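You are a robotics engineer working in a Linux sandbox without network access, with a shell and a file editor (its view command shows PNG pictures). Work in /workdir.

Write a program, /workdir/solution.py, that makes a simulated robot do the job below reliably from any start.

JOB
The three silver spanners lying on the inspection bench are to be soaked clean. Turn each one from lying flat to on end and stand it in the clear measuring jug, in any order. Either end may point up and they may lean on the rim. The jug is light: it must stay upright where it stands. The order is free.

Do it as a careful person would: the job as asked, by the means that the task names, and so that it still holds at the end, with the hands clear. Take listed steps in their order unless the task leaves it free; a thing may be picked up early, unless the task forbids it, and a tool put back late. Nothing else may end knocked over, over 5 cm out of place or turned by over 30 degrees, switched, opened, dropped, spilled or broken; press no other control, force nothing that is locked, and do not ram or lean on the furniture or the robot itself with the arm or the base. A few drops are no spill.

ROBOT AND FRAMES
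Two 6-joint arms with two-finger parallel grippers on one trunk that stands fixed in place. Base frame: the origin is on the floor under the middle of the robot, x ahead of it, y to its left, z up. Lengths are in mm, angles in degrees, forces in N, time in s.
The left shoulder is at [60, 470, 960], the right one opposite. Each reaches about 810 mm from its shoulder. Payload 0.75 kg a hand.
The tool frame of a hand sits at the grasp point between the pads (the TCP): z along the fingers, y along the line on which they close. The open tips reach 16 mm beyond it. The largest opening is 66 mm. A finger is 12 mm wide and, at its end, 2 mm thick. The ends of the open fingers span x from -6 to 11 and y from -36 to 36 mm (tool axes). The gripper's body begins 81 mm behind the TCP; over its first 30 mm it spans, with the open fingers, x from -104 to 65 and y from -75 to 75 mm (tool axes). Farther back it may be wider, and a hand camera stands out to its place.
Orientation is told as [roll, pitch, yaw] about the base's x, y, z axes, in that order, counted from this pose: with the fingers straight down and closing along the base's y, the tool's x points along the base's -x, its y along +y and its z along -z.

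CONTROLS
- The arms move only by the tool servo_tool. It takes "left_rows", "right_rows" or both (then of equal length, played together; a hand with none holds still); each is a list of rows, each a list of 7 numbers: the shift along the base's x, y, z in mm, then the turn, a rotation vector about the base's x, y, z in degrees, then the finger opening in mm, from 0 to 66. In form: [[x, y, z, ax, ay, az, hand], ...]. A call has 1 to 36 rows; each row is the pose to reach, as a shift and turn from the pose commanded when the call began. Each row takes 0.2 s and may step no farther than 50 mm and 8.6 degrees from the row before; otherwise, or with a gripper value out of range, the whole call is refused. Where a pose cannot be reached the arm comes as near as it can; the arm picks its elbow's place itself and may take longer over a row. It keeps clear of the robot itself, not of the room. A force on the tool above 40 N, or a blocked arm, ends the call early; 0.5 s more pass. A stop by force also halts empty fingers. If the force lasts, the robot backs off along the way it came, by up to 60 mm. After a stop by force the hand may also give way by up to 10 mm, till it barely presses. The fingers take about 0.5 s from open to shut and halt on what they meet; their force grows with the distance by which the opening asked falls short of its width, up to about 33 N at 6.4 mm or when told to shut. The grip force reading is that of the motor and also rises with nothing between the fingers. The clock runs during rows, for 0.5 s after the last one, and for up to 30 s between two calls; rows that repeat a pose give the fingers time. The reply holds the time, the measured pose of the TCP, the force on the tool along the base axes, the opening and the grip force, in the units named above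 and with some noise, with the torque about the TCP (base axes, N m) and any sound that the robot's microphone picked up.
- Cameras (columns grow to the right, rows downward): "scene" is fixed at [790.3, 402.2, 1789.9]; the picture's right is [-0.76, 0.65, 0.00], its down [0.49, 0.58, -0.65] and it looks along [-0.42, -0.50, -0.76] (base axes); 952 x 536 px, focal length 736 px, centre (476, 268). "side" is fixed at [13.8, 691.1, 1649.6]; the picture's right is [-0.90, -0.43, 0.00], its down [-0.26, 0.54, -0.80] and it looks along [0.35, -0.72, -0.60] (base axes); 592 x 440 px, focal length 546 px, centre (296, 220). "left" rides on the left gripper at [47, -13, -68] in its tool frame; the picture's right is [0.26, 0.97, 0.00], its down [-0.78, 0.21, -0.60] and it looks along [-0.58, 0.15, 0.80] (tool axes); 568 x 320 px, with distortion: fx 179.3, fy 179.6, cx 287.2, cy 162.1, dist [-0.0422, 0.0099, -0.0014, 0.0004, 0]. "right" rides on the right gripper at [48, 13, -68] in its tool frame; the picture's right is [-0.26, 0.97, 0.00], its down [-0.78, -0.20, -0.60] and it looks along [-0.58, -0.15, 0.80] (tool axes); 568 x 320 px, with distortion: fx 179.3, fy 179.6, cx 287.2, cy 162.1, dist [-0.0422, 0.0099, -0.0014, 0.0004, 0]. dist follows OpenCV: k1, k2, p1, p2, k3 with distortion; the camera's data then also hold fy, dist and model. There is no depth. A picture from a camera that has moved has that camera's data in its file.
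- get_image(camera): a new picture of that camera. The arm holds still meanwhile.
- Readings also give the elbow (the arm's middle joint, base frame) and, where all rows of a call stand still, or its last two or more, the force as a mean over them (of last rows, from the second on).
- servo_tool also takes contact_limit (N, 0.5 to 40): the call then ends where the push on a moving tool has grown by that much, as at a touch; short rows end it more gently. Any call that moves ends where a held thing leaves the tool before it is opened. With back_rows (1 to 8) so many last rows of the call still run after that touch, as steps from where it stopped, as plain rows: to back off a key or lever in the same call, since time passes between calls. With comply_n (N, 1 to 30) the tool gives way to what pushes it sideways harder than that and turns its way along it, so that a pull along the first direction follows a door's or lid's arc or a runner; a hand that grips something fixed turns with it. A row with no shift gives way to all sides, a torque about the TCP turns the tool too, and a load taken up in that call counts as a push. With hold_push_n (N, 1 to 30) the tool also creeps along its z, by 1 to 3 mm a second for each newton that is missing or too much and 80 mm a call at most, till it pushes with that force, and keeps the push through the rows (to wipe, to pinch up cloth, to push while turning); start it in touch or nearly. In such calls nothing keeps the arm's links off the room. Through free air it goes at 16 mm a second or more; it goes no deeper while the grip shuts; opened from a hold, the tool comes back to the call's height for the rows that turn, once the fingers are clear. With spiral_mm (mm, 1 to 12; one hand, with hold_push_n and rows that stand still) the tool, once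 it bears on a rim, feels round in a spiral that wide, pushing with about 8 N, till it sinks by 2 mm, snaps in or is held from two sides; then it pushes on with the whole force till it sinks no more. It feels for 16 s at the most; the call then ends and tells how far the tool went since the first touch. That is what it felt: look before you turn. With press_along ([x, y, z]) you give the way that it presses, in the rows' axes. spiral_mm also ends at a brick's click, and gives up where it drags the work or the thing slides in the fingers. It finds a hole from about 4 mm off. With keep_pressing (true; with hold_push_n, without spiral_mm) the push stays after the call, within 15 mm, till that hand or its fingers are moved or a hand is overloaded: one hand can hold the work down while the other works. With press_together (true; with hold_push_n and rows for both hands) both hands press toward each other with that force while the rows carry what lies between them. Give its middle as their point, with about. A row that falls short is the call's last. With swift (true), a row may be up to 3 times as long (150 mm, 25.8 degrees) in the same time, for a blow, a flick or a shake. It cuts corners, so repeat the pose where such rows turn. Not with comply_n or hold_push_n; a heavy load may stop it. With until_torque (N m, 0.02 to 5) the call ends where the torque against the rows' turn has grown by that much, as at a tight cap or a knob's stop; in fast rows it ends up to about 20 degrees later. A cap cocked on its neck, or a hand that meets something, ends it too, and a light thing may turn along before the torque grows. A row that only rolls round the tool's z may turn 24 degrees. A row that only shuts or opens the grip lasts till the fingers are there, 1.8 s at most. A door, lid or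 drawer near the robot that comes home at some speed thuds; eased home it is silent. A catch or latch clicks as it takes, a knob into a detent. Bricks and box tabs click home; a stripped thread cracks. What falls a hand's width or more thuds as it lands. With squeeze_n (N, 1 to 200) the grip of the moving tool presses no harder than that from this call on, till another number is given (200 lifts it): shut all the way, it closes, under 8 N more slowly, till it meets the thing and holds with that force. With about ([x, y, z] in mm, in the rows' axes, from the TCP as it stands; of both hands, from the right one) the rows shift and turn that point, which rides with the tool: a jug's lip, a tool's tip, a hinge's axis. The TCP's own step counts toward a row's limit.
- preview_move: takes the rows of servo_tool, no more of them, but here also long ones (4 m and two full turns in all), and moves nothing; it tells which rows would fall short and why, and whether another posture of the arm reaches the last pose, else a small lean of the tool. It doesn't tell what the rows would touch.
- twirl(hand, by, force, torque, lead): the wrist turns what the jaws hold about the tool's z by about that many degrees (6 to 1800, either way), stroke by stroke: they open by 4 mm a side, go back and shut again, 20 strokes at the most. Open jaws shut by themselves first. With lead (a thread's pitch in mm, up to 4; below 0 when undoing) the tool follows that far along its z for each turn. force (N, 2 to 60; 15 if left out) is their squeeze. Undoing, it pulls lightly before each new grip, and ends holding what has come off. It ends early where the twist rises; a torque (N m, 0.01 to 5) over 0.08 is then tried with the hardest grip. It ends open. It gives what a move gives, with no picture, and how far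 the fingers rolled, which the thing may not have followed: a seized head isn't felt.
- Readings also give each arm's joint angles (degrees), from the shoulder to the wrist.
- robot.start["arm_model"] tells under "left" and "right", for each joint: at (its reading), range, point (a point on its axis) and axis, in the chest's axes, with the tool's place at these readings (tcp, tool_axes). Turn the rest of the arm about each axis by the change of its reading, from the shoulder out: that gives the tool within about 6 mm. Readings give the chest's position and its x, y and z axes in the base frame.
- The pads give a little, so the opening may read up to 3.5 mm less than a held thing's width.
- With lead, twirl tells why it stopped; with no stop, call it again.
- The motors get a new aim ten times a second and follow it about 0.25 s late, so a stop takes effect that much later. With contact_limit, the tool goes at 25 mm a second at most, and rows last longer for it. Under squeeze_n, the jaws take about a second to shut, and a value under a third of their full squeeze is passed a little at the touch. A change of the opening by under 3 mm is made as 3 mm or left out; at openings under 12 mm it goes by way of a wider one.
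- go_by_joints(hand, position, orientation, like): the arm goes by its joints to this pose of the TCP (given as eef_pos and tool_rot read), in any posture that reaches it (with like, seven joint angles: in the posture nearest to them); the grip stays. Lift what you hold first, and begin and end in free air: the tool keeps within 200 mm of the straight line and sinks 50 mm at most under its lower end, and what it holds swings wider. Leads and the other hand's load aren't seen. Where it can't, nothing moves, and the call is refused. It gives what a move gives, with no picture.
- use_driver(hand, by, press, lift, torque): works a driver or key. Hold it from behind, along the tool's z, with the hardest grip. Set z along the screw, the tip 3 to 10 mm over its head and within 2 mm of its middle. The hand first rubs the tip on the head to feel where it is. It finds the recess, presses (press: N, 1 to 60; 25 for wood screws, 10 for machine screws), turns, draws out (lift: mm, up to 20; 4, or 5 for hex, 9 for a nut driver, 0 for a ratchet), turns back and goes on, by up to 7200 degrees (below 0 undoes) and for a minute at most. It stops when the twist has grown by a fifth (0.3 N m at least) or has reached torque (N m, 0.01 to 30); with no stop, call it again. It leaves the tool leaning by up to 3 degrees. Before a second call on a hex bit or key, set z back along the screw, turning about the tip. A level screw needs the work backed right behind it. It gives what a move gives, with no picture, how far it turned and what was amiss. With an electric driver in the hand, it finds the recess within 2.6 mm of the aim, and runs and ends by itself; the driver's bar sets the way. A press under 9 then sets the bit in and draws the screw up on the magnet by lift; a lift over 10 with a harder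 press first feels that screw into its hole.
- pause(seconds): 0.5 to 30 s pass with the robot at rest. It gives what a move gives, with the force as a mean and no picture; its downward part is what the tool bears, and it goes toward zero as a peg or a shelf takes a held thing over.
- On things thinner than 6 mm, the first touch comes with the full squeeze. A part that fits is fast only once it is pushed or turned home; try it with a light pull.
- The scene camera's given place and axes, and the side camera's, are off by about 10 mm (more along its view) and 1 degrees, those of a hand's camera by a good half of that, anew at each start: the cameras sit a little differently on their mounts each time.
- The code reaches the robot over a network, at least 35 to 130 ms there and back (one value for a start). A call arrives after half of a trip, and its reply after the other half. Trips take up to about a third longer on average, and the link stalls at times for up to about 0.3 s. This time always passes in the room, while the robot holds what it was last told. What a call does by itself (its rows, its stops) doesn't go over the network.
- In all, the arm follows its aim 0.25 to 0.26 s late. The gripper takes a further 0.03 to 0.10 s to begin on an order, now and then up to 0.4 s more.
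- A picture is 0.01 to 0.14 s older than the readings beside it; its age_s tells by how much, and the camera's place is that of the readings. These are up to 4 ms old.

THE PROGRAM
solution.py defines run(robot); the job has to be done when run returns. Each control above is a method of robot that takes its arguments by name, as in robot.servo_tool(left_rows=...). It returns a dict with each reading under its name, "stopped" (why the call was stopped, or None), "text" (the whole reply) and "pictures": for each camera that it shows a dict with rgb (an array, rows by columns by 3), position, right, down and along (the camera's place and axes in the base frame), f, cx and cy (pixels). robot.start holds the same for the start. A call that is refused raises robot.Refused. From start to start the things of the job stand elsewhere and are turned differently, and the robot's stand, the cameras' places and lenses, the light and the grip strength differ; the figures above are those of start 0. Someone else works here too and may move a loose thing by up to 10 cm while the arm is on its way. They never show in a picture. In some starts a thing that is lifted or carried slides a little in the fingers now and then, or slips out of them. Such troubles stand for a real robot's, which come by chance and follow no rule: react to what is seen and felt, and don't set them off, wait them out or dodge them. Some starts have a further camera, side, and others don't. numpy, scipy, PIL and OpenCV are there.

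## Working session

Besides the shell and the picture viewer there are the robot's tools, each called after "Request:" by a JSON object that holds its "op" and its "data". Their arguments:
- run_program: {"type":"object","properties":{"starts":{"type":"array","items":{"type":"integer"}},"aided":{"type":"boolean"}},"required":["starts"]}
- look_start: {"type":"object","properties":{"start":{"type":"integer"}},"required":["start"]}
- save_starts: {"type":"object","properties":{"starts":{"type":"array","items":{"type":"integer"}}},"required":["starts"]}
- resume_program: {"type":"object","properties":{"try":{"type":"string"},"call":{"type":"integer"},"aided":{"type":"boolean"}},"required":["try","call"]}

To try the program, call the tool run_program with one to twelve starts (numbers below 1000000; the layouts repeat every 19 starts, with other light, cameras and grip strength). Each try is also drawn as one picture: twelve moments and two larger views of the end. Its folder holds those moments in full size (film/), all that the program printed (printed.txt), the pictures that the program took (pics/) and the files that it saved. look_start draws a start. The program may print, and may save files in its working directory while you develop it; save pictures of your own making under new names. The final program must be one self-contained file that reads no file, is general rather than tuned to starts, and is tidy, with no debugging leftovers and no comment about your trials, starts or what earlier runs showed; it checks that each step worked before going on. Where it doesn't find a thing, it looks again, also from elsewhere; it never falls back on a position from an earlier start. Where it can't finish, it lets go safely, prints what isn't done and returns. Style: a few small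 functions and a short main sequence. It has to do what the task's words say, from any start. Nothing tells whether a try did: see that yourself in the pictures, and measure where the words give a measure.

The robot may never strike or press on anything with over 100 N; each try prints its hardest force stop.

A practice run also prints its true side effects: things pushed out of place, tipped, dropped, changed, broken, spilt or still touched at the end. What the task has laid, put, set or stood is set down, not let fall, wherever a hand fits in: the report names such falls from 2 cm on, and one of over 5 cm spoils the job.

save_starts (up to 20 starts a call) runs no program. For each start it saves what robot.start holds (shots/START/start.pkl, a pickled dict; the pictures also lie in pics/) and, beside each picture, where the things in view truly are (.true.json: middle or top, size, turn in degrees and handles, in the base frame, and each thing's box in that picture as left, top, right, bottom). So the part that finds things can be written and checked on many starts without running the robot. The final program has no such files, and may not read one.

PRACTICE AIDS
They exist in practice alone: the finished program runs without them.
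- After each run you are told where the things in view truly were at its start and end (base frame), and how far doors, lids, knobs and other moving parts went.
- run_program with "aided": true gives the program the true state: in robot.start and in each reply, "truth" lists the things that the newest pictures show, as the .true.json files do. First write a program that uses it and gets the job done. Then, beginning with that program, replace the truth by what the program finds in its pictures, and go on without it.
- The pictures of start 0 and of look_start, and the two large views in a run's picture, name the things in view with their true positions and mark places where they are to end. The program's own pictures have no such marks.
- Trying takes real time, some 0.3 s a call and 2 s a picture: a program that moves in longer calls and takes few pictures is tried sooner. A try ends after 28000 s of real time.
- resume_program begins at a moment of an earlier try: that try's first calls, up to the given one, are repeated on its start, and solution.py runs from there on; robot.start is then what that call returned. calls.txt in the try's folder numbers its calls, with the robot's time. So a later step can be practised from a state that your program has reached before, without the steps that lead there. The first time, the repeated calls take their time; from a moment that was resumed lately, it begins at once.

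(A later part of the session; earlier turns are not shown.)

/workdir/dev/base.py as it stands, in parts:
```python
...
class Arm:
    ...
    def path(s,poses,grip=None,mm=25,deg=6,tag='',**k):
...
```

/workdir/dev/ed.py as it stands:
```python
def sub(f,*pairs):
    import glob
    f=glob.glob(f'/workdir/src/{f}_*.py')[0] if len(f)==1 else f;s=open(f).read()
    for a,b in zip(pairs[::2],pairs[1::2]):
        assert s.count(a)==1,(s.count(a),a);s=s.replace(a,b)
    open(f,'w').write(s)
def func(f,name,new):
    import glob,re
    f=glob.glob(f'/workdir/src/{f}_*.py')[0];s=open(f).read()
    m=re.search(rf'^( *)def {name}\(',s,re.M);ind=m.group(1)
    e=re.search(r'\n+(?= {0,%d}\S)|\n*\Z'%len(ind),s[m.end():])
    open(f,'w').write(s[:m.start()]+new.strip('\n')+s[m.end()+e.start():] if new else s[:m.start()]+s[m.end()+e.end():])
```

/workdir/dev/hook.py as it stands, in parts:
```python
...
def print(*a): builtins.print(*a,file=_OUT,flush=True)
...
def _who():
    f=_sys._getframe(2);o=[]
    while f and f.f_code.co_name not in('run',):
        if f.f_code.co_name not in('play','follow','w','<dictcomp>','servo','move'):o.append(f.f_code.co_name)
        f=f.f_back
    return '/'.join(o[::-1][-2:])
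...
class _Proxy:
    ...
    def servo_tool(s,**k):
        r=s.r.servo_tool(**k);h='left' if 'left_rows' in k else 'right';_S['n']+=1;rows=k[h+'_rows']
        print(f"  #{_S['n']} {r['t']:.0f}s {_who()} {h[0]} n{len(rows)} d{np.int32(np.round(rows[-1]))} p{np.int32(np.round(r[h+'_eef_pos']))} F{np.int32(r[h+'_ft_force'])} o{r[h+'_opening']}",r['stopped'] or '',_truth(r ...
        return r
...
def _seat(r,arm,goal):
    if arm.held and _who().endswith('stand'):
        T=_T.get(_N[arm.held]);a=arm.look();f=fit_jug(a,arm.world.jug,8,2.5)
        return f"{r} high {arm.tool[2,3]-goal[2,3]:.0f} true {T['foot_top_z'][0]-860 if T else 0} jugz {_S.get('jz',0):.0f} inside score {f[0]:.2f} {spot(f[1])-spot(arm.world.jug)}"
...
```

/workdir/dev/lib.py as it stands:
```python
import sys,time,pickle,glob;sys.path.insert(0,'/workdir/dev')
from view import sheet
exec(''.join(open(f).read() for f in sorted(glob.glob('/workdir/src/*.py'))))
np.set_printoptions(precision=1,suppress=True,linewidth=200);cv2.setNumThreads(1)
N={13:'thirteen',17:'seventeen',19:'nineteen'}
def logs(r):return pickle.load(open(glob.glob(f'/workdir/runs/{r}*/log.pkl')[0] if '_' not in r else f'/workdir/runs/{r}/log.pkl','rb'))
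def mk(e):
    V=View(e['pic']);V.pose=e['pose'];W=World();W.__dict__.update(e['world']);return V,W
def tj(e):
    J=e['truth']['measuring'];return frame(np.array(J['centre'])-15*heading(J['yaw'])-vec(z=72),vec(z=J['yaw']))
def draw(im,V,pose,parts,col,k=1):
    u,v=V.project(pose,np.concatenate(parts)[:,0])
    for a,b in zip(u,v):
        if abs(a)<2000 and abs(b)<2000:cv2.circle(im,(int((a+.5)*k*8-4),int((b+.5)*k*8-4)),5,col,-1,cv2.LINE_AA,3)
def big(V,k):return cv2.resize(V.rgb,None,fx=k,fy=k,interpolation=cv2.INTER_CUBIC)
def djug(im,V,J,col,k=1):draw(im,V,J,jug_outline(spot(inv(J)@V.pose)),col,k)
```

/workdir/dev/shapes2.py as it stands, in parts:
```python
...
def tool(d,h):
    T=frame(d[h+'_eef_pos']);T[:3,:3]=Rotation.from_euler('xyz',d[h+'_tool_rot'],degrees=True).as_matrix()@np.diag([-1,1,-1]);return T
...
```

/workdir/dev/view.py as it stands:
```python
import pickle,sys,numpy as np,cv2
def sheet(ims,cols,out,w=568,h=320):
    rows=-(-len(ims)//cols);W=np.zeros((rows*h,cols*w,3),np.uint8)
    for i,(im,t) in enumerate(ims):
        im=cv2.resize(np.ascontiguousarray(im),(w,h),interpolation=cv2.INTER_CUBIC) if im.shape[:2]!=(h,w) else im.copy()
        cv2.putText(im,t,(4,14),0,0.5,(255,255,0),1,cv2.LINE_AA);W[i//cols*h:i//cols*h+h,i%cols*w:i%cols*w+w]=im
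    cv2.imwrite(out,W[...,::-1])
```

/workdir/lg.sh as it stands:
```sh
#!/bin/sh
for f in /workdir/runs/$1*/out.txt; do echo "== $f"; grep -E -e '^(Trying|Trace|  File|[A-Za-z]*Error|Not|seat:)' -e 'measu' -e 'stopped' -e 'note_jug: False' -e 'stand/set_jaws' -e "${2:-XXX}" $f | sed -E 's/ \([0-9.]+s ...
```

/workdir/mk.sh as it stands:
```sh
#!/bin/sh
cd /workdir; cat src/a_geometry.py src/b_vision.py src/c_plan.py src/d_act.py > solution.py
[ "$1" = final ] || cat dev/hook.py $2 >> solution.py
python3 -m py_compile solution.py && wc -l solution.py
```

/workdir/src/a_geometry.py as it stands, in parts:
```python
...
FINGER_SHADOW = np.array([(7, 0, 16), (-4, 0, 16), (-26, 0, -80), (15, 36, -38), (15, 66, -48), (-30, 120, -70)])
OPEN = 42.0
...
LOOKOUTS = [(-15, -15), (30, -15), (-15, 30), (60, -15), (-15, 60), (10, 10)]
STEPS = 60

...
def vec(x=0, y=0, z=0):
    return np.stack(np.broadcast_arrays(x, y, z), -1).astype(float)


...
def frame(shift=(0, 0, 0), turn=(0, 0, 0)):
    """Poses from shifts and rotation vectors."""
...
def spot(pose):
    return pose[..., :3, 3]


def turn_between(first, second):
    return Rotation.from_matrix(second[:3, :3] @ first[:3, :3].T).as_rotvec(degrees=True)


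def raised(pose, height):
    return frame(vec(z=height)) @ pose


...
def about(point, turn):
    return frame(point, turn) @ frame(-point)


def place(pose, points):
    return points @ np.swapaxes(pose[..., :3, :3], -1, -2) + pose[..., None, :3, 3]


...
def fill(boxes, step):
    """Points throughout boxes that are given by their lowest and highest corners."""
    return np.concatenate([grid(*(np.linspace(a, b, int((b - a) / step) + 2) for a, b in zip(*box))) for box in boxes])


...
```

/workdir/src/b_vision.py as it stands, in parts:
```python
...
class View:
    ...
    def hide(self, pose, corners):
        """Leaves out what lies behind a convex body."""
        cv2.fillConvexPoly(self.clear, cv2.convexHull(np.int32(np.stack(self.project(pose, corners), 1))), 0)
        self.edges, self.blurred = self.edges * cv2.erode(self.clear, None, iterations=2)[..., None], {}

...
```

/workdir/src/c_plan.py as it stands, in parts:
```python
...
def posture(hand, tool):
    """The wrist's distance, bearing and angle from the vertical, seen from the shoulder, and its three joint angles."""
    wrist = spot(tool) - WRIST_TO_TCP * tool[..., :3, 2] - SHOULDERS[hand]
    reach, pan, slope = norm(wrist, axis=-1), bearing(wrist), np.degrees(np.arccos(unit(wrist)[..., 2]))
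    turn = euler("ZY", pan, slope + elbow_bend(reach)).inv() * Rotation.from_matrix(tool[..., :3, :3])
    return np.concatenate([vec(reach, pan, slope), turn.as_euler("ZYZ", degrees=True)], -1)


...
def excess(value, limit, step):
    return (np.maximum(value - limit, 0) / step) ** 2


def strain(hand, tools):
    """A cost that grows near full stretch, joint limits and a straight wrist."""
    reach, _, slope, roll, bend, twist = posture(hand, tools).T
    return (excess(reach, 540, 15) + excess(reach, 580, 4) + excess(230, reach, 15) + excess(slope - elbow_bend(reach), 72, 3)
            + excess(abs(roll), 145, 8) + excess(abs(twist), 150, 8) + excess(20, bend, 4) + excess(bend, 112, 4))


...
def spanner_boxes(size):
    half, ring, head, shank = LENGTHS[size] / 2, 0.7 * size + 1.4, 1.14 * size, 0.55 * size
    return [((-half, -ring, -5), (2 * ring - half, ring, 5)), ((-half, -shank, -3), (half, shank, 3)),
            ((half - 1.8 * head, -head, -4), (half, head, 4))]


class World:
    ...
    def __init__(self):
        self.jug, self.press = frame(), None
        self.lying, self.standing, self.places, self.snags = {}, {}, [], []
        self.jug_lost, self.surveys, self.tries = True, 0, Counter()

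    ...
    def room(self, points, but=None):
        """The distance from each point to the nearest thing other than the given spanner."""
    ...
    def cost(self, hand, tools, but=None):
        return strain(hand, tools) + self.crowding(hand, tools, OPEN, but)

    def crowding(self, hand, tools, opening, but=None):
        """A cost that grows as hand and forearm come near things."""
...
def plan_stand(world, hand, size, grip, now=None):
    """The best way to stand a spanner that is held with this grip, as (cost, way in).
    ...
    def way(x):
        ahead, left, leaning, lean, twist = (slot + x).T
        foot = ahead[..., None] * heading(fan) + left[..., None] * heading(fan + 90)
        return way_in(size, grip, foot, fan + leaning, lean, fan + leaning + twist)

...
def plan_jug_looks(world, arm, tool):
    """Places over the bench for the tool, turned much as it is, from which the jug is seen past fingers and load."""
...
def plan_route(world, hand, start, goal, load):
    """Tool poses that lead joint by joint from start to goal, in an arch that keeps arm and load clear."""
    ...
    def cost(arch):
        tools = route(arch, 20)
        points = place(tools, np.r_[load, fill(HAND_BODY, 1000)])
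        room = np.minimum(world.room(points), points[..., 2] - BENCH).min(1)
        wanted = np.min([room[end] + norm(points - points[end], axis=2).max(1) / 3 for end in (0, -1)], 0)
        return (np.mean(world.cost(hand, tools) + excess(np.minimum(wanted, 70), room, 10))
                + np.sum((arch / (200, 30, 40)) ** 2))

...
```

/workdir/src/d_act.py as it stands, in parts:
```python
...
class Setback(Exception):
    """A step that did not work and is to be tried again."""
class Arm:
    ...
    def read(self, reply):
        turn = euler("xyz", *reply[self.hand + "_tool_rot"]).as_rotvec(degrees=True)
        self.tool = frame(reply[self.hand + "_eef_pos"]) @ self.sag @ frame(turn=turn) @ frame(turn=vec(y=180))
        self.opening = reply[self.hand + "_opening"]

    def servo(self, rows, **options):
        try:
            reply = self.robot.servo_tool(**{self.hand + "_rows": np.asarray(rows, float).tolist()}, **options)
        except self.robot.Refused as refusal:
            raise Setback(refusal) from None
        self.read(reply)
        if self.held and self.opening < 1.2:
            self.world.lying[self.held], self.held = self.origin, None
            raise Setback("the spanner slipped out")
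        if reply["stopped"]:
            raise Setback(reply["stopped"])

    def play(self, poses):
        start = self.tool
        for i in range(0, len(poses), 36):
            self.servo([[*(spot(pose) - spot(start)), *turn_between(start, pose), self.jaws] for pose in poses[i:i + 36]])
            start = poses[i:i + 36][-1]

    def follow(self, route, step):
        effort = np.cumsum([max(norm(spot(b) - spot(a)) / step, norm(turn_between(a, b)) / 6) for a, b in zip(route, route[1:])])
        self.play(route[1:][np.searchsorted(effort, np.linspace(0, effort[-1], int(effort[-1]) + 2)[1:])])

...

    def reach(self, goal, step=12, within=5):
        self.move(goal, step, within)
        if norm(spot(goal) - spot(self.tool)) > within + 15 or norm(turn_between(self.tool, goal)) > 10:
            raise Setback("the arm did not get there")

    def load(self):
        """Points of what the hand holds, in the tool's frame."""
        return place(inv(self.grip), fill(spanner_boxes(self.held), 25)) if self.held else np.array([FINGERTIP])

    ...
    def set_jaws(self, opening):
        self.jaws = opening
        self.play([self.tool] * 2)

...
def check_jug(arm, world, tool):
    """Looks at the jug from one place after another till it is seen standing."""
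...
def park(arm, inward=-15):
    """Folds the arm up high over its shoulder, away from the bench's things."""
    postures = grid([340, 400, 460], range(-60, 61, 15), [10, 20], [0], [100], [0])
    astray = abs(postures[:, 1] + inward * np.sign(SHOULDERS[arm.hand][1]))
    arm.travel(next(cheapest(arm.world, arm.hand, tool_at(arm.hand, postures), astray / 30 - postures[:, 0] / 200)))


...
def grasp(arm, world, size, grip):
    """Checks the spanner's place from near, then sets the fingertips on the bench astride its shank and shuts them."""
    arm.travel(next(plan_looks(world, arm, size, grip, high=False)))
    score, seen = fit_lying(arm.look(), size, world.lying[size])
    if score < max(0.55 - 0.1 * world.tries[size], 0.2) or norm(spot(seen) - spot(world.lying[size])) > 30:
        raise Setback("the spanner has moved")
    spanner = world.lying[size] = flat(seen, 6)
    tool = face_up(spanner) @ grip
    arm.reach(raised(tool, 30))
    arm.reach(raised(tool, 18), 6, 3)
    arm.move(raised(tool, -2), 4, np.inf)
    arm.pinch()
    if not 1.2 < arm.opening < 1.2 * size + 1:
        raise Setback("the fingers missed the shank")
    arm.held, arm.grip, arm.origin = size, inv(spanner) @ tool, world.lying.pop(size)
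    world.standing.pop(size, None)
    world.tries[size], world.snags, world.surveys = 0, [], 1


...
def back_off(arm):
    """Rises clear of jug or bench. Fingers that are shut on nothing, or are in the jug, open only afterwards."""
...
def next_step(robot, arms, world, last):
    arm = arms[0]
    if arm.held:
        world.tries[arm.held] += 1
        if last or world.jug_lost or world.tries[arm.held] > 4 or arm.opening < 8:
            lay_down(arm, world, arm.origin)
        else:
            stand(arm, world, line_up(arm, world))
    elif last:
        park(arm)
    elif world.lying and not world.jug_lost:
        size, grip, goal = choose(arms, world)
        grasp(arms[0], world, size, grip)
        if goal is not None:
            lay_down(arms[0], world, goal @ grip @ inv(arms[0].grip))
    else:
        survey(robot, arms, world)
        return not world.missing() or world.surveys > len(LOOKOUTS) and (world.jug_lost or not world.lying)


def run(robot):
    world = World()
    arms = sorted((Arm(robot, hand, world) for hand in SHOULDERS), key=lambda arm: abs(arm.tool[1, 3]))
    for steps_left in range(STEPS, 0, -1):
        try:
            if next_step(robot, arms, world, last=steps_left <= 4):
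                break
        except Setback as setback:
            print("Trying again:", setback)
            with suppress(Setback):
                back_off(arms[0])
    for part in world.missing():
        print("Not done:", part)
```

View /workdir/start0/pics/000_scene.png

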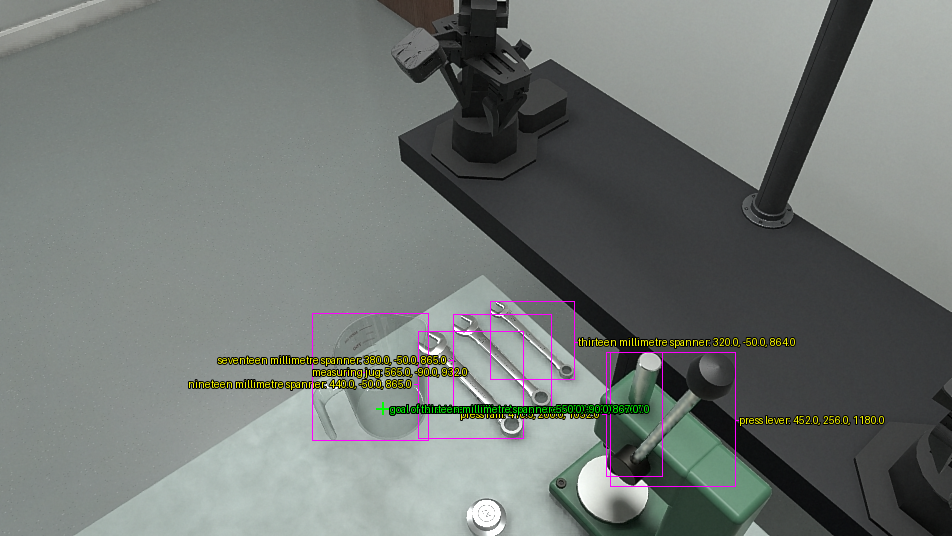

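```bash
cd /workdir && ./lg.sh 019_start4 'plan_stand|plan_pick' | head -50; ./lg.sh 020_start16 'plan_stand|plan_pick' | head -30;  sed -n 28,62p runs/021_start4/out.txt | cut -c1-220
```

```text
== /workdir/runs/019_start4/out.txt
 #45 66s _run o0.0 stopped in row 1 (left hand): the held thing left the tool [ninet [496 48 878] y-103 t90 z-9]
== /workdir/runs/020_start16/out.txt
plan_pick: left 13 tip[-48.6 0. -6. ] lean20 az180 side0 
plan_pick: left 13 tip[-48.6 0. -6. ] lean20 az180 side0 
plan_stand: 9.0 foot[-8. 3.] lean18 az13 tool17 q[570. -41. 74. 27. 40. 147.] entry[550. -44. 59. 41. 35. 136.] centre [619.7 55.5 947.2]
seat: True high 8 true 3.0 jugz -5 inside score 0.18 [2.9 2.6 -1.9]
 #33 56s stand/set_jaws o26.2 [thirt [623 54 945] y153 t66 z2]
plan_pick: left 17 tip[-41.4 0. -6. ] lean20 az180 side0 
plan_pick: left 17 tip[-41.4 0. -6. ] lean20 az180 side0 
plan_stand: 12.9 foot[-26. -12.] lean18 az-2 tool-14 q[557. -34. 73. -23. 36. -154.] entry[543. -32. 58. -31. 30. -147.] centre [596.9 46.1 960. ]
seat: True high 11 true 3.0 jugz -2 inside score 0.15 [-2.8 -3.5 -1.4]
 #72 129s stand/set_jaws o30.1 [seven [607 47 949] y143 t56 z2] [thirt [623 55 944] y154 t66 z2]
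plan_pick: left 19 tip[-37.8 0. -6. ] lean20 az180 side0 
plan_pick: left 19 tip[-17.8 0. -6. ] lean20 az180 side0 drag to [443.3 103.1 866. ]
plan_pick: left 19 tip[-37.8 0. -6. ] lean20 az180 side0 
plan_pick: left 19 tip[-37.8 0. -6. ] lean20 az180 side0 
plan_stand: 10.3 foot[-34. 8.] lean20 az-12 tool-13 q[557. -33. 72. -21. 38. -153.] entry[543. -30. 58. -35. 32. -143.] centre [600. 59.4 965.8]
 #134 240s stand/seat o18.6 [ninet [604 59 965] y133 t66 z3] [measu [615 60 933] y0 t0 z0] [seven [609 45 951] y144 t58 z2]
 #135 241s stand/seat o18.6 [ninet [603 61 964] y134 t66 z3] [measu [614 61 933] y0 t1 z0]
seat: True high -8 true 3.0 jugz -1 inside score 0.08 [-3.3 -3.8 0.3]
 #137 242s stand/set_jaws o32.3 [ninet [601 54 958] y119 t59 z2] [measu [613 65 932] y-6 t0 z0] [seven [604 48 951] y136 t57 z2] [thirt [621 59 944] y149 t65 z2]
 #138 245s stand/back_off o32.6 [measu [614 66 932] y-5 t0 z0] [seven [605 49 951] y137 t57 z2]
  #16 130s grasp/pinch l n12 d[0 0 0 0 0 0 0] p[371  26 874] F[-5  4  7] o13.6   [thirt [371  48 864] y-90 t1 z-2]
  #17 132s next_step/line_up l n11 d[  0   0 130 -11  -8   0   0] p[375  28 972] F[ 1 -2 -8] o13.6   [thirt [377  49 960] y-90 t10 z82]
  #18 134s next_step/line_up l n3 d[-4 -3 32 -3 -2 -1  0] p[ 373   25 1006] F[ 6 -9 -3] o13.6   [thirt [375  46 992] y-91 t13 z110]
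  #19 pic left  [thirt [375  45 993] y-91 t14 z111]
note_grip: v4 0.36 tip[31.3  0.5 -0.3] lean-7 az0 side0 true [3.3 0.2 5.7]
look: view 4 left q[ 534.  -54.   64.   -3.   69. -140.] mount 0.38 [ 55.4  -4.5 -64.2] (0.3s)
  #20 142s check_jug/travel l n36 d[  7   0  76 -80  27 124   0] p[ 380   22 1095] F[  4 -12   3] o13.6   [thirt [ 379    2 1082] y65 t51 z201]
  #21 145s check_jug/travel l n14 d[-27 -41 -11  62 -33 -40   0] p[ 352  -16 1097] F[0 1 4] o13.4   [thirt [ 356  -13 1069] y-12 t63 z128]
  #22 146s travel/reach l n3 d[  1   0 -27   0  -1  -4   0] p[ 351  -18 1062] F[ 1 -7  2] o13.4   [thirt [ 355  -14 1034] y-18 t64 z93]
  #23 147s travel/reach l n1 d[ 2  2  8 -1  0  0  0] p[ 354  -17 1062] F[  2 -14   0] o13.4   [thirt [ 358  -13 1034] y-17 t64 z93]
  #24 148s travel/reach l n1 d[-1  1  8 -1  0  0  0] p[ 354  -17 1060] F[ 1 -6 -8] o13.4   [thirt [ 358  -12 1033] y-18 t64 z92]
  #25 pic left 
note_grip: v5 0.34 tip[29.3  0.5 -2.2] lean-9 az-0 side1 true [ 0.3  7.  -2.8]
look: view 5 left q[463. -73.  68.  78.  46.  84.] mount 0.38 [ 55.4  -4.5 -64.2] (0.4s)
note_jug: True [-6.1 -6.7  0. ] score 0.34 z -1 sag [3.3 2.3] (0.1s)
plan_stand: 27.5 foot[-11.   8.] lean18 az21 tool21 q[540. -47.  85. 111.  29.  61.] entry[529. -50.  73. 124.  37.  55.] centre [622.8  13.5 947. ] (0.1s)
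  #26 153s line_up/travel l n20 d[219  34  85 -10 -29   4   0] p[ 573   19 1164] F[-14  14  -1] o13.2   [thirt [ 592   23 1146] y140 t97 z198]
  #27 154s travel/reach l n2 d[  0  -2 -19   2   0  -1   0] p[ 573   19 1151] F[ 1 -1  4] o13.2   [thirt [ 593   23 1133] y152 t97 z185]
  #28 pic left 
note_grip: v6 0.31 tip[26.2  0.5 -2.3] lean-2 az0 side1 true [ 0.8 11.4 -1.1]
look: view 6 left q[529. -49.  73. 125.  36.  54.] (0.4s)
  #29 156s next_step/stand l n2 d[-1 -1 -7  3  7  0  0] p[ 576   17 1121] F[ 0  0 -5] o13.2   [thirt [ 592   22 1101] y-42 t89 z153]
  #30 157s next_step/stand l n3 d[-4  1 23 -2 -1  0  0] p[ 574   13 1130] F[ 0  0 -8] o13.2   [thirt [ 590   18 1110] y5 t88 z163]
  #31 158s next_step/stand l n2 d[-2  4 14 -1 -1  0  0] p[ 573   14 1143] F[ 3 -3 -7] o13.2   [thirt [ 589   18 1123] y52 t90 z175]
  #32 160s next_step/stand l n6 d[  6   1 -53   1   3   0   0] p[ 572   19 1120] F[ 6 -6  2] o13.2   [thirt [ 588   24 1100] y32 t88 z152]
  #33 161s next_step/stand l n4 d[  7  -4 -30   2   2   0   0] p[ 578   18 1095] F[-5  3  2] o13.2   [thirt [ 594   23 1075] y82 t90 z127]
  #34 162s next_step/stand l n1 d[ 1 -3 -5  1  1  0  0] p[ 579   17 1085] F[-11  14   0] o13.2   [thirt [ 595   22 1064] y26 t89 z117]
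  #35 164s next_step/stand l n5 d[ 13  -7 -46   2   7   0   0] p[ 590    9 1041] F[-15  14   0] o13.2   [thirt [ 603   14 1019] y-12 t82 z71]
  #36 165s next_step/stand l n5 d[ 16   2 -42   2   4   1   0] p[ 603    8 1024] F[-15  12  11] o13.2   [measu [621   9 932] y0 t0 z0] [thirt [ 614   12 1002] y-10 t80 z54]
  #37 166s next_step/stand l n3 d[  4   3 -25   1   2   0   0] p[ 604    8 1023] F[-12   8  19] o13.2  
  #38 168s next_step/stand l n3 d[  3   3 -25   1   2   0   0] p[ 605    8 1023] F[-11   3  28] o13.2  
Trying again: the spanner did not reach the jug's floor
  #39 170s back_off l n11 d[  0   0 122  -6  -7   0   0] p[ 616   16 1037] F[ 0  0 -8] o13.2   [measu [627  12 932] y-3 t0 z0] [thirt [ 628   21 1016] y-6 t80 z68]
  #40 173s back_off l n10 d[-12  -8 108  -6  -7  -1   0] p[ 611    3 1145] F[ 1 -1 -7] o13.2   [thirt [ 626    5 1125] y60 t89 z177]
  #41 pic left  [thirt [ 625    5 1126] y60 t89 z178]
```

```bash
cd /workdir/dev && export OMP_NUM_THREADS=1 OPENBLAS_NUM_THREADS=1 && sed -n 62,68p ../runs/021_start4/out.txt | cut -c1-260; cat > t_route.py <<'E'
from lib import *
L=logs('021_start4');e=L[7];V,W=mk(e)
print(e['who'],e['held'],spot(e['tool']),spot(W.jug),spot(tj(e)))
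class A:pass
a=A();a.hand='left';a.held=13;a.grip=e['grip'];a.tool=e['tool'];a.mount=inv(e['tool'])@V.pose;a.view=V
for box in spanner_boxes(13):V.hide(a.tool@inv(a.grip),fill([box],1000))
for side in (1,-1):V.hide(a.tool,(FINGER_SHADOW+vec(y=6.6))*(1,side,1))
a.load=lambda:place(inv(a.grip),fill(spanner_boxes(13),25))
g=next(plan_jug_looks(W,a,plan_stand(W,'left',13,a.grip)[1][-2]@a.grip))
print(spot(g),posture('left',a.tool),posture('left',g))
R=plan_route(W,'left',a.tool,g,a.load())[::12]
P=place(R,a.load())
print(np.c_[spot(R),P[...,2].min(1)-860,W.room(P).min(1),W.cost('left',R),posture('left',R)])
E
python3 t_route.py
```

```text
  #41 pic left  [thirt [ 625    5 1126] y60 t89 z178]
note_grip: v7 0.34 tip[25.1  0.2 -1.5] lean0 az0 side1 true [3.4 8.  1.6]
look: view 7 left q[572. -48.  70.  84.  27.  91.] (0.3s)
  #42 177s check_jug/travel l n19 d[-258  -53  -75    8   14    3    0] p[ 372   29 1162] F[  4 -18   1] o0.0 stopped in row 16 (left hand): the held thing left the tool; the commanded pose is now the measured one  [measu [642   0 932] y31 t0 z0] [thirt [519 -
Trying again: the spanner slipped out
  #43 179s back_off/set_jaws l n2 d[ 0  0  0  0  0  0 42] p[ 372   30 1162] F[  4 -17   1] o41.8   [thirt [520 -13 879] y-66 t11 z-3]
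plan_pick: left 13 tip[28.6  0.  -6. ] lean-4 az0 side0  (1.3s)
next_step/line_up 13 [ 611.4    3.1 1144.7] [593.9   3.3 860. ] [612.   12.8 860. ]
[ 353.5  -49.9 1070. ] [572.2 -47.5  70.3  84.3  27.3  90.9] [508.6 -76.5  70.2  76.6  57.6  84. ]
[[ 611.4    3.1 1144.7  175.    38.8    4.6  572.2  -47.5   70.3   84.3   27.3   90.9]
 [ 595.5   17.  1156.3  186.3   56.1    1.5  558.5  -47.8   68.1   84.3   27.5   90.9]
 [ 575.9   28.8 1166.   195.8   56.7    0.1  544.1  -48.5   65.9   84.1   28.3   90.7]
 [ 553.8   38.3 1173.3  202.9   58.     0.   529.5  -49.8   63.9   83.7   29.6   90.4]
 [ 530.2   45.6 1177.8  207.2   61.3    0.   515.4  -51.5   62.1   83.3   31.4   90. ]
 [ 506.2   50.7 1179.3  208.7   67.8    0.   502.2  -53.5   60.6   82.7   33.6   89.5]
 [ 482.5   53.7 1178.1  207.3   79.3    0.   490.3  -55.9   59.4   82.1   36.    88.9]
 [ 459.8   54.6 1174.3  203.6   93.4    0.   480.2  -58.5   58.6   81.4   38.8   88.3]
 [ 438.5   53.2 1168.4  197.7  108.4    0.   472.3  -61.2   58.3   80.7   41.6   87.7]
 [ 419.    49.5 1160.8  190.1  123.3    0.   466.8  -64.    58.4   80.    44.5   87. ]
 [ 401.5   43.5 1151.8  181.3  137.5    0.   463.9  -66.6   58.9   79.3   47.3   86.4]
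 [ 386.2   35.1 1141.6  171.3  149.9    0.   463.8  -69.1   59.8   78.6   49.9   85.8]
 [ 373.2   24.3 1130.6  160.5  159.1    0.   466.4  -71.4   61.1   78.    52.2   85.2]
 [ 362.9   11.2 1118.7  148.8  153.3    0.   471.7  -73.3   62.7   77.5   54.2   84.8]
 [ 355.6   -4.  1105.9  136.2  143.1    0.   479.4  -74.8   64.6   77.1   55.8   84.4]
 [ 351.7  -20.9 1092.5  122.9  132.3    0.   489.3  -75.9   66.6   76.8   56.9   84.2]
 [ 351.6  -39.  1078.4  108.9  120.4    0.   501.   -76.4   68.9   76.7   57.5   84. ]]
```

```bash
cd /workdir && cp -r src src_021 && cat > /tmp/e.py <<'E'
import sys;sys.path.insert(0,'/workdir/dev')
from ed import *
func('d','servo','''
    def servo(self, rows, **options):
        rows = np.asarray(rows, float)
        aims = spot(self.tool) + rows[:, :3]
        try:
            reply = self.robot.servo_tool(**{self.hand + "_rows": rows.tolist()}, **options)
        except self.robot.Refused as refusal:
            raise Setback(refusal) from None
        self.read(reply)
        if self.held and self.opening < 1.2:
            self.world.lying[self.held], self.held = self.origin, None
            raise Setback("the spanner slipped out")
        if reply["stopped"]:
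            self.world.bumps.append(aims[:norm(aims - spot(self.tool), axis=1).argmin() + 3][-1])
            raise Setback(reply["stopped"])
''')
func('d','move','''
    def glide(self, goal, step):
        part = np.linspace(0, 1, 200)[:, None]
        shift, turn = spot(goal) - spot(self.tool), turn_between(self.tool, goal)
        self.follow(frame(part * shift) @ about(spot(self.tool), part * turn) @ self.tool, step)

    def is_at(self, goal, within):
        return norm(spot(goal) - spot(self.tool)) < within and norm(turn_between(self.tool, goal)) < min(0.7 * within, 10)

    def move(self, goal, step=12, within=5):
        """Goes straight to the goal and makes up for what friction leaves."""
        for _ in range(3):
            if not self.is_at(goal, within):
                self.glide(goal, step)
''')
func('d','reach','''
    def reach(self, goal, step=12, within=5):
        self.move(goal, step, within)
        if not self.is_at(goal, within + 15):
            raise Setback("the arm did not get there")
''')
func('d','seat','''
    def meets(self, goal, step, slack):
        """Sinks on toward the goal and tells whether something holds the hand up; if so, it takes the push off."""
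        self.glide(goal, step)
        short = self.tool[2, 3] - goal[2, 3]
        if short > slack:
            self.glide(raised(self.tool, short + 1), 20)
        return short > slack

    def seat(self, goal):
        """Sinks to the goal or a little beyond till borne from below; tells whether it is."""
        return any(self.meets(raised(goal, -depth), 4, 4.5) for depth in (6, 12, 18, 24, 30))
''')
func('d','stand','''
def lower(arm, world, way):
    """Lowers the spanner into the jug and tells whether it is felt on the floor."""
    over, mouth, *inside, floor, _ = (world.jug @ pose @ arm.grip for pose in way)
    arm.move(over, 10)
    arm.move(mouth, 10)
    for last, tool in zip([mouth, *inside], inside):
        if not arm.is_at(last, 15) or arm.meets(tool, 10, 12):
            return False
        arm.move(tool, 10)
    return arm.seat(floor) and arm.tool[2, 3] < floor[2, 3] + 16 + 4 * len(world.snags)


def stand(arm, world, way):
    """Stands the spanner on the jug's floor, lets it lean on the rim and draws the hand out."""
    if not lower(arm, world, way):
        world.snags.append(spot(world.jug @ way[-2])[:2])
        raise Setback("the spanner did not reach the jug's floor")
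    world.standing[arm.held], arm.held = way[-1], None
    arm.set_jaws(arm.opening + 14)
    back_off(arm)
    check_jug(arm, world, arm.tool)
''')
sub('d','arm.move(raised(tool, -2), 4, np.inf)','arm.glide(raised(tool, -2), 4)',
 '''    elif world.lying and not world.jug_lost:''','''    elif world.lying and not world.jug_lost and (world.press is not None or world.surveys > 3):''',
 '''last=steps_left <= 4):''','''last=steps_left <= 4 or len(world.bumps) >= BUMPS):''',
 '''            with suppress(Setback):
                back_off(arms[0])''','''            for arm in arms:
                with suppress(Setback):
                    back_off(arm)''',
 '''    elif last:
        park(arm)
''','''    elif last:
        return True
''',
 '''        self.jaws = opening
        self.play([self.tool] * 2)''','''        if opening != self.jaws:
            self.jaws = opening
            self.play([self.tool] * 2)''')
sub('c','self.lying, self.standing, self.places, self.snags = {}, {}, [], []','self.lying, self.standing, self.places, self.snags, self.bumps = {}, {}, [], [], []',
 '''        return strain(hand, tools) + self.crowding(hand, tools, OPEN, but)''','''        bumping = sum(excess(60, norm(spot(tools) - bump, axis=1), 15) for bump in self.bumps)
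        return strain(hand, tools) + self.crowding(hand, tools, OPEN, but) + bumping''')
sub('a','STEPS = 60','STEPS, BUMPS = 60, 6')
sub('dev/hook.py',"'servo','move')","'servo','move','glide','meets','<genexpr>')","endswith('stand')","endswith('lower')")
E
python3 /tmp/e.py; grep -n "surveys" src/*.py
```

```text
src/c_plan.py:61:        self.jug_lost, self.surveys, self.tries = True, 0, Counter()
src/d_act.py:188:    world.surveys += 1
src/d_act.py:189:    if world.surveys > 1:
src/d_act.py:190:        swings = dict(zip(SHOULDERS, LOOKOUTS[(world.surveys - 2) % len(LOOKOUTS)]))
src/d_act.py:246:    world.tries[size], world.snags, world.surveys = 0, [], 1
src/d_act.py:334:    elif world.lying and not world.jug_lost and (world.press is not None or world.surveys > 3):
src/d_act.py:341:        return not world.missing() or world.surveys > len(LOOKOUTS) and (world.jug_lost or not world.lying)
```

```bash
cd /workdir && cat > /tmp/e.py <<'E'
import sys;sys.path.insert(0,'/workdir/dev')
from ed import *
func('d','lower','''
def lower(arm, world, way):
    """Lowers the spanner into the jug and tells whether it is felt on the floor."""
    over, *descent, floor, _ = (world.jug @ pose @ arm.grip for pose in way)
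    arm.move(over, 10)
    arm.glide(descent[0], 10)
    for tool in descent:
        if arm.meets(tool, 10, 12):
            return False
        arm.move(tool, 10)
    return arm.seat(floor) and arm.tool[2, 3] < floor[2, 3] + 16 + 4 * len(world.snags)
''')
E
python3 /tmp/e.py; ./mk.sh
```

```text
1030 solution.py
```

Request:
{"op": "run_program", "data": {"starts": [4,0,7,9,5,8], "aided": true}}

```text
start 4: the program ran to its end; ended at 445 s after 227 calls; force stops 0; side effects: jug tipped; jug was pushed out of place; jug is still touched; picture: runs/022_start4/film.png
truly, at the start (base frame, mm): nineteen millimetre spanner middle [490.0, 50.0, 865.0], turned -90.0 degrees; measuring jug middle [615.0, 10.0, 932.0], turned 0.0 degrees; seventeen millimetre spanner middle [430.0, 50.0, 865.0], turned -90.0 degrees; thirteen millimetre spanner middle [370.0, 50.0, 864.0], turned -90.0 degrees; press ram middle [460.0, 300.0, 1052.0], slid to -0.0 (shut 0.0, open 60.0); press lever middle [502.0, 356.0, 1180.0], turned to -0.0 degrees (shut 0.0, open 100.0)
truly, at the end (base frame, mm): nineteen millimetre spanner middle [438.0, 72.0, 865.0], turned -90.0 degrees; measuring jug middle [266.0, 74.0, 876.0], turned -24.0 degrees; seventeen millimetre spanner middle [211.0, 83.0, 837.0], turned 9.0 degrees; thirteen millimetre spanner middle [219.0, 79.0, 827.0], turned 170.0 degrees; press lever middle [502.0, 356.0, 1180.0], turned to -0.0 degrees (shut 0.0, open 100.0); press ram middle [460.0, 300.0, 1052.0], slid to -0.0 (shut 0.0, open 60.0); oil can middle [460.0, 600.0, 953.0], turned -15.0 degrees
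truly, parts that move: press ram slides from 0 (shut) to 60 (open) mm: -0 at the start, -0 to -0 on the way, -0 at the end; press lever turns from 0 (shut) to 100 (open) degrees: -0 at the start, -0 to -0 on the way, -0 at the end; jaw drawer slides from 0 (shut) to 380 (open) mm: 0 at the start, 0 to 0 on the way, 0 at the end

start 0: the program ran to its end; ended at 488 s after 256 calls; force stops 6, the hardest at 40 N; side effects: press lever is still touched; picture: runs/022_start0/film.png
truly, at the start (base frame, mm): nineteen millimetre spanner middle [440.0, -50.0, 865.0], turned -90.0 degrees; measuring jug middle [565.0, -90.0, 932.0], turned 0.0 degrees; seventeen millimetre spanner middle [380.0, -50.0, 865.0], turned -90.0 degrees; thirteen millimetre spanner middle [320.0, -50.0, 864.0], turned -90.0 degrees; press lever middle [452.0, 256.0, 1180.0], turned to -0.0 degrees (shut 0.0, open 100.0); oil can middle [410.0, 500.0, 953.0], turned -15.0 degrees; press ram middle [410.0, 200.0, 1052.0], slid to -0.0 (shut 0.0, open 60.0); oil pad tin middle [585.0, 510.0, 870.0], turned -90.0 degrees; rubber stamp middle [600.0, 380.0, 899.0], turned -10.0 degrees; steel end plug middle [545.0, 265.0, 871.0], turned 50.0 degrees
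truly, at the end (base frame, mm): nineteen millimetre spanner middle [566.0, -95.0, 957.0], turned -7.0 degrees; measuring jug middle [565.0, -91.0, 932.0], turned -1.0 degrees; seventeen millimetre spanner middle [570.0, -92.0, 952.0], turned 35.0 degrees; thirteen millimetre spanner middle [555.0, -61.0, 947.0], turned 52.0 degrees; press lever middle [452.0, 193.0, 1174.0], turned to 32.6 degrees (shut 0.0, open 100.0); press ram middle [410.0, 200.0, 1033.0], slid to 19.6 (shut 0.0, open 60.0); steel end plug middle [560.0, 190.0, 871.0], turned -20.0 degrees; steel end plug middle [550.0, 120.0, 871.0], turned -90.0 degrees; steel end plug middle [545.0, 265.0, 871.0], turned 50.0 degrees; route card middle [685.0, 165.0, 860.0], turned -4.0 degrees; rubber stamp middle [600.0, 380.0, 899.0], turned -10.0 degrees; marker pen middle [700.0, 340.0, 869.0], turned -75.0 degrees; toggle clamp lever middle [897.0, 294.0, 1139.0], turned to 85.0 degrees (shut -2.0, open 85.0); toggle clamp bar middle [897.0, 239.0, 1024.0], turned to 81.1 degrees (shut -3.0, open 100.0); toggle clamp link middle [897.0, 251.0, 1015.0], turned to -116.5 degrees (shut -170.0, open 15.0); oil can middle [410.0, 500.0, 953.0], turned -15.0 degrees
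truly, parts that move: press lever turns from 0 (shut) to 100 (open) degrees: -0 at the start, -0 to 34.2 on the way, 32.6 at the end; press ram slides from 0 (shut) to 60 (open) mm: -0 at the start, -0 to 20.5 on the way, 19.6 at the end; jaw drawer slides from 0 (shut) to 380 (open) mm: 0 at the start, 0 to 0 on the way, 0 at the end; degreaser spray bottle trigger turns from 0 (shut) to 20 (open) degrees: -0 at the start, -0 to -0 on the way, -0 at the end; toggle clamp lever turns from -2 (shut) to 85 (open) degrees: 85 at the start, 85 to 85 on the way, 85 at the end; toggle clamp link turns from -170 (shut) to 15 (open) degrees: -116.5 at the start, -116.5 to -116.5 on the way, -116.5 at the end; toggle clamp bar turns from -3 (shut) to 100 (open) degrees: 81.1 at the start, 81.1 to 81.1 on the way, 81.1 at the end

start 7: the program ran to its end; ended at 372 s after 197 calls; force stops 0; side effects: none; picture: runs/022_start7/film.png
truly, at the start (base frame, mm): nineteen millimetre spanner middle [390.0, 150.0, 865.0], turned -90.0 degrees; measuring jug middle [515.0, 110.0, 932.0], turned 0.0 degrees; seventeen millimetre spanner middle [330.0, 150.0, 865.0], turned -90.0 degrees; thirteen millimetre spanner middle [270.0, 150.0, 864.0], turned -90.0 degrees; press lever middle [402.0, 456.0, 1180.0], turned to -0.0 degrees (shut 0.0, open 100.0); press ram middle [360.0, 400.0, 1052.0], slid to -0.0 (shut 0.0, open 60.0); steel end plug middle [500.0, 320.0, 871.0], turned -90.0 degrees; steel end plug middle [510.0, 390.0, 871.0], turned -20.0 degrees; steel end plug middle [495.0, 465.0, 871.0], turned 50.0 degrees
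truly, at the end (base frame, mm): nineteen millimetre spanner middle [507.0, 100.0, 960.0], turned 145.0 degrees; measuring jug middle [516.0, 109.0, 932.0], turned 2.0 degrees; seventeen millimetre spanner middle [510.0, 96.0, 950.0], turned 126.0 degrees; thirteen millimetre spanner middle [529.0, 102.0, 945.0], turned 135.0 degrees; press lever middle [402.0, 456.0, 1180.0], turned to -0.0 degrees (shut 0.0, open 100.0); press ram middle [360.0, 400.0, 1052.0], slid to -0.0 (shut 0.0, open 60.0); oil can middle [360.0, 700.0, 953.0], turned -15.0 degrees
truly, parts that move: press lever turns from 0 (shut) to 100 (open) degrees: -0 at the start, -0 to -0 on the way, -0 at the end; press ram slides from 0 (shut) to 60 (open) mm: -0 at the start, -0 to -0 on the way, -0 at the end; jaw drawer slides from 0 (shut) to 380 (open) mm: 0 at the start, 0 to 0 on the way, 0 at the end; toggle clamp bar turns from -3 (shut) to 100 (open) degrees: 81.1 at the start, 81.1 to 81.1 on the way, 81.1 at the end

start 9: the program ran to its end; ended at 384 s after 208 calls; force stops 0; side effects: none; picture: runs/022_start9/film.png
truly, at the start (base frame, mm): nineteen millimetre spanner middle [390.0, -50.0, 865.0], turned -90.0 degrees; measuring jug middle [515.0, -90.0, 932.0], turned 0.0 degrees; seventeen millimetre spanner middle [330.0, -50.0, 865.0], turned -90.0 degrees; thirteen millimetre spanner middle [270.0, -50.0, 864.0], turned -90.0 degrees; press lever middle [402.0, 256.0, 1180.0], turned to -0.0 degrees (shut 0.0, open 100.0); oil can middle [360.0, 500.0, 953.0], turned -15.0 degrees; press ram middle [360.0, 200.0, 1052.0], slid to -0.0 (shut 0.0, open 60.0); oil pad tin middle [535.0, 510.0, 870.0], turned -90.0 degrees; rubber stamp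 middle [550.0, 380.0, 899.0], turned -10.0 degrees; degreaser spray bottle trigger middle [680.0, 551.0, 1040.0], turned to -0.0 degrees (shut 0.0, open 20.0); steel end plug middle [495.0, 265.0, 871.0], turned 50.0 degrees
truly, at the end (base frame, mm): nineteen millimetre spanner middle [515.0, -90.0, 977.0], turned -159.0 degrees; measuring jug middle [504.0, -94.0, 932.0], turned 3.0 degrees; seventeen millimetre spanner middle [507.0, -96.0, 951.0], turned 27.0 degrees; thirteen millimetre spanner middle [505.0, -68.0, 947.0], turned 60.0 degrees; press lever middle [402.0, 256.0, 1180.0], turned to -0.0 degrees (shut 0.0, open 100.0); oil can middle [360.0, 500.0, 953.0], turned -15.0 degrees; press ram middle [360.0, 200.0, 1052.0], slid to -0.0 (shut 0.0, open 60.0)
truly, parts that move: press lever turns from 0 (shut) to 100 (open) degrees: -0 at the start, -0 to -0 on the way, -0 at the end; press ram slides from 0 (shut) to 60 (open) mm: -0 at the start, -0 to -0 on the way, -0 at the end; degreaser spray bottle trigger turns from 0 (shut) to 20 (open) degrees: -0 at the start, -0 to -0 on the way, -0 at the end; jaw drawer slides from 0 (shut) to 380 (open) mm: 0 at the start, 0 to 0 on the way, 0 at the end

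start 5: the program ran to its end; ended at 289 s after 158 calls; force stops 0; side effects: none; picture: runs/022_start5/film.png
truly, at the start (base frame, mm): nineteen millimetre spanner middle [417.0, -205.0, 865.0], turned -135.0 degrees; measuring jug middle [477.0, -321.0, 932.0], turned -45.0 degrees; seventeen millimetre spanner middle [375.0, -163.0, 865.0], turned -135.0 degrees; thirteen millimetre spanner middle [332.0, -120.0, 864.0], turned -135.0 degrees
truly, at the end (base frame, mm): nineteen millimetre spanner middle [469.0, -328.0, 959.0], turned -158.0 degrees; measuring jug middle [466.0, -341.0, 932.0], turned -37.0 degrees; seventeen millimetre spanner middle [477.0, -339.0, 953.0], turned 25.0 degrees; thirteen millimetre spanner middle [472.0, -331.0, 940.0], turned 69.0 degrees
truly, parts that move: press ram slides from 0 (shut) to 60 (open) mm: -0 at the start, -0 to -0 on the way, -0 at the end; press lever turns from 0 (shut) to 100 (open) degrees: -0 at the start, -0 to -0 on the way, -0 at the end; toggle clamp bar turns from -3 (shut) to 100 (open) degrees: 81.1 at the start, 81.1 to 81.1 on the way, 81.1 at the end

start 8: the program ran to its end; ended at 295 s after 161 calls; force stops 0; side effects: none; picture: runs/022_start8/film.png
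truly, at the start (base frame, mm): nineteen millimetre spanner middle [440.0, -50.0, 865.0], turned -90.0 degrees; measuring jug middle [565.0, -90.0, 932.0], turned 0.0 degrees; seventeen millimetre spanner middle [380.0, -50.0, 865.0], turned -90.0 degrees; thirteen millimetre spanner middle [320.0, -50.0, 864.0], turned -90.0 degrees; press lever middle [452.0, 256.0, 1180.0], turned to -0.0 degrees (shut 0.0, open 100.0); oil can middle [410.0, 500.0, 953.0], turned -15.0 degrees; press ram middle [410.0, 200.0, 1052.0], slid to -0.0 (shut 0.0, open 60.0); oil pad tin middle [585.0, 510.0, 870.0], turned -90.0 degrees; rubber stamp middle [600.0, 380.0, 899.0], turned -10.0 degrees
truly, at the end (base frame, mm): nineteen millimetre spanner middle [559.0, -94.0, 959.0], turned 20.0 degrees; measuring jug middle [559.0, -97.0, 932.0], turned 7.0 degrees; seventeen millimetre spanner middle [566.0, -97.0, 952.0], turned 45.0 degrees; thirteen millimetre spanner middle [552.0, -82.0, 943.0], turned 66.0 degrees; press lever middle [452.0, 256.0, 1180.0], turned to -0.0 degrees (shut 0.0, open 100.0); oil can middle [410.0, 500.0, 953.0], turned -15.0 degrees; press ram middle [410.0, 200.0, 1052.0], slid to -0.0 (shut 0.0, open 60.0)
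truly, parts that move: press lever turns from 0 (shut) to 100 (open) degrees: -0 at the start, -0 to -0 on the way, -0 at the end; press ram slides from 0 (shut) to 60 (open) mm: -0 at the start, -0 to -0 on the way, -0 at the end; jaw drawer slides from 0 (shut) to 380 (open) mm: 0 at the start, 0 to 0 on the way, 0 at the end
```

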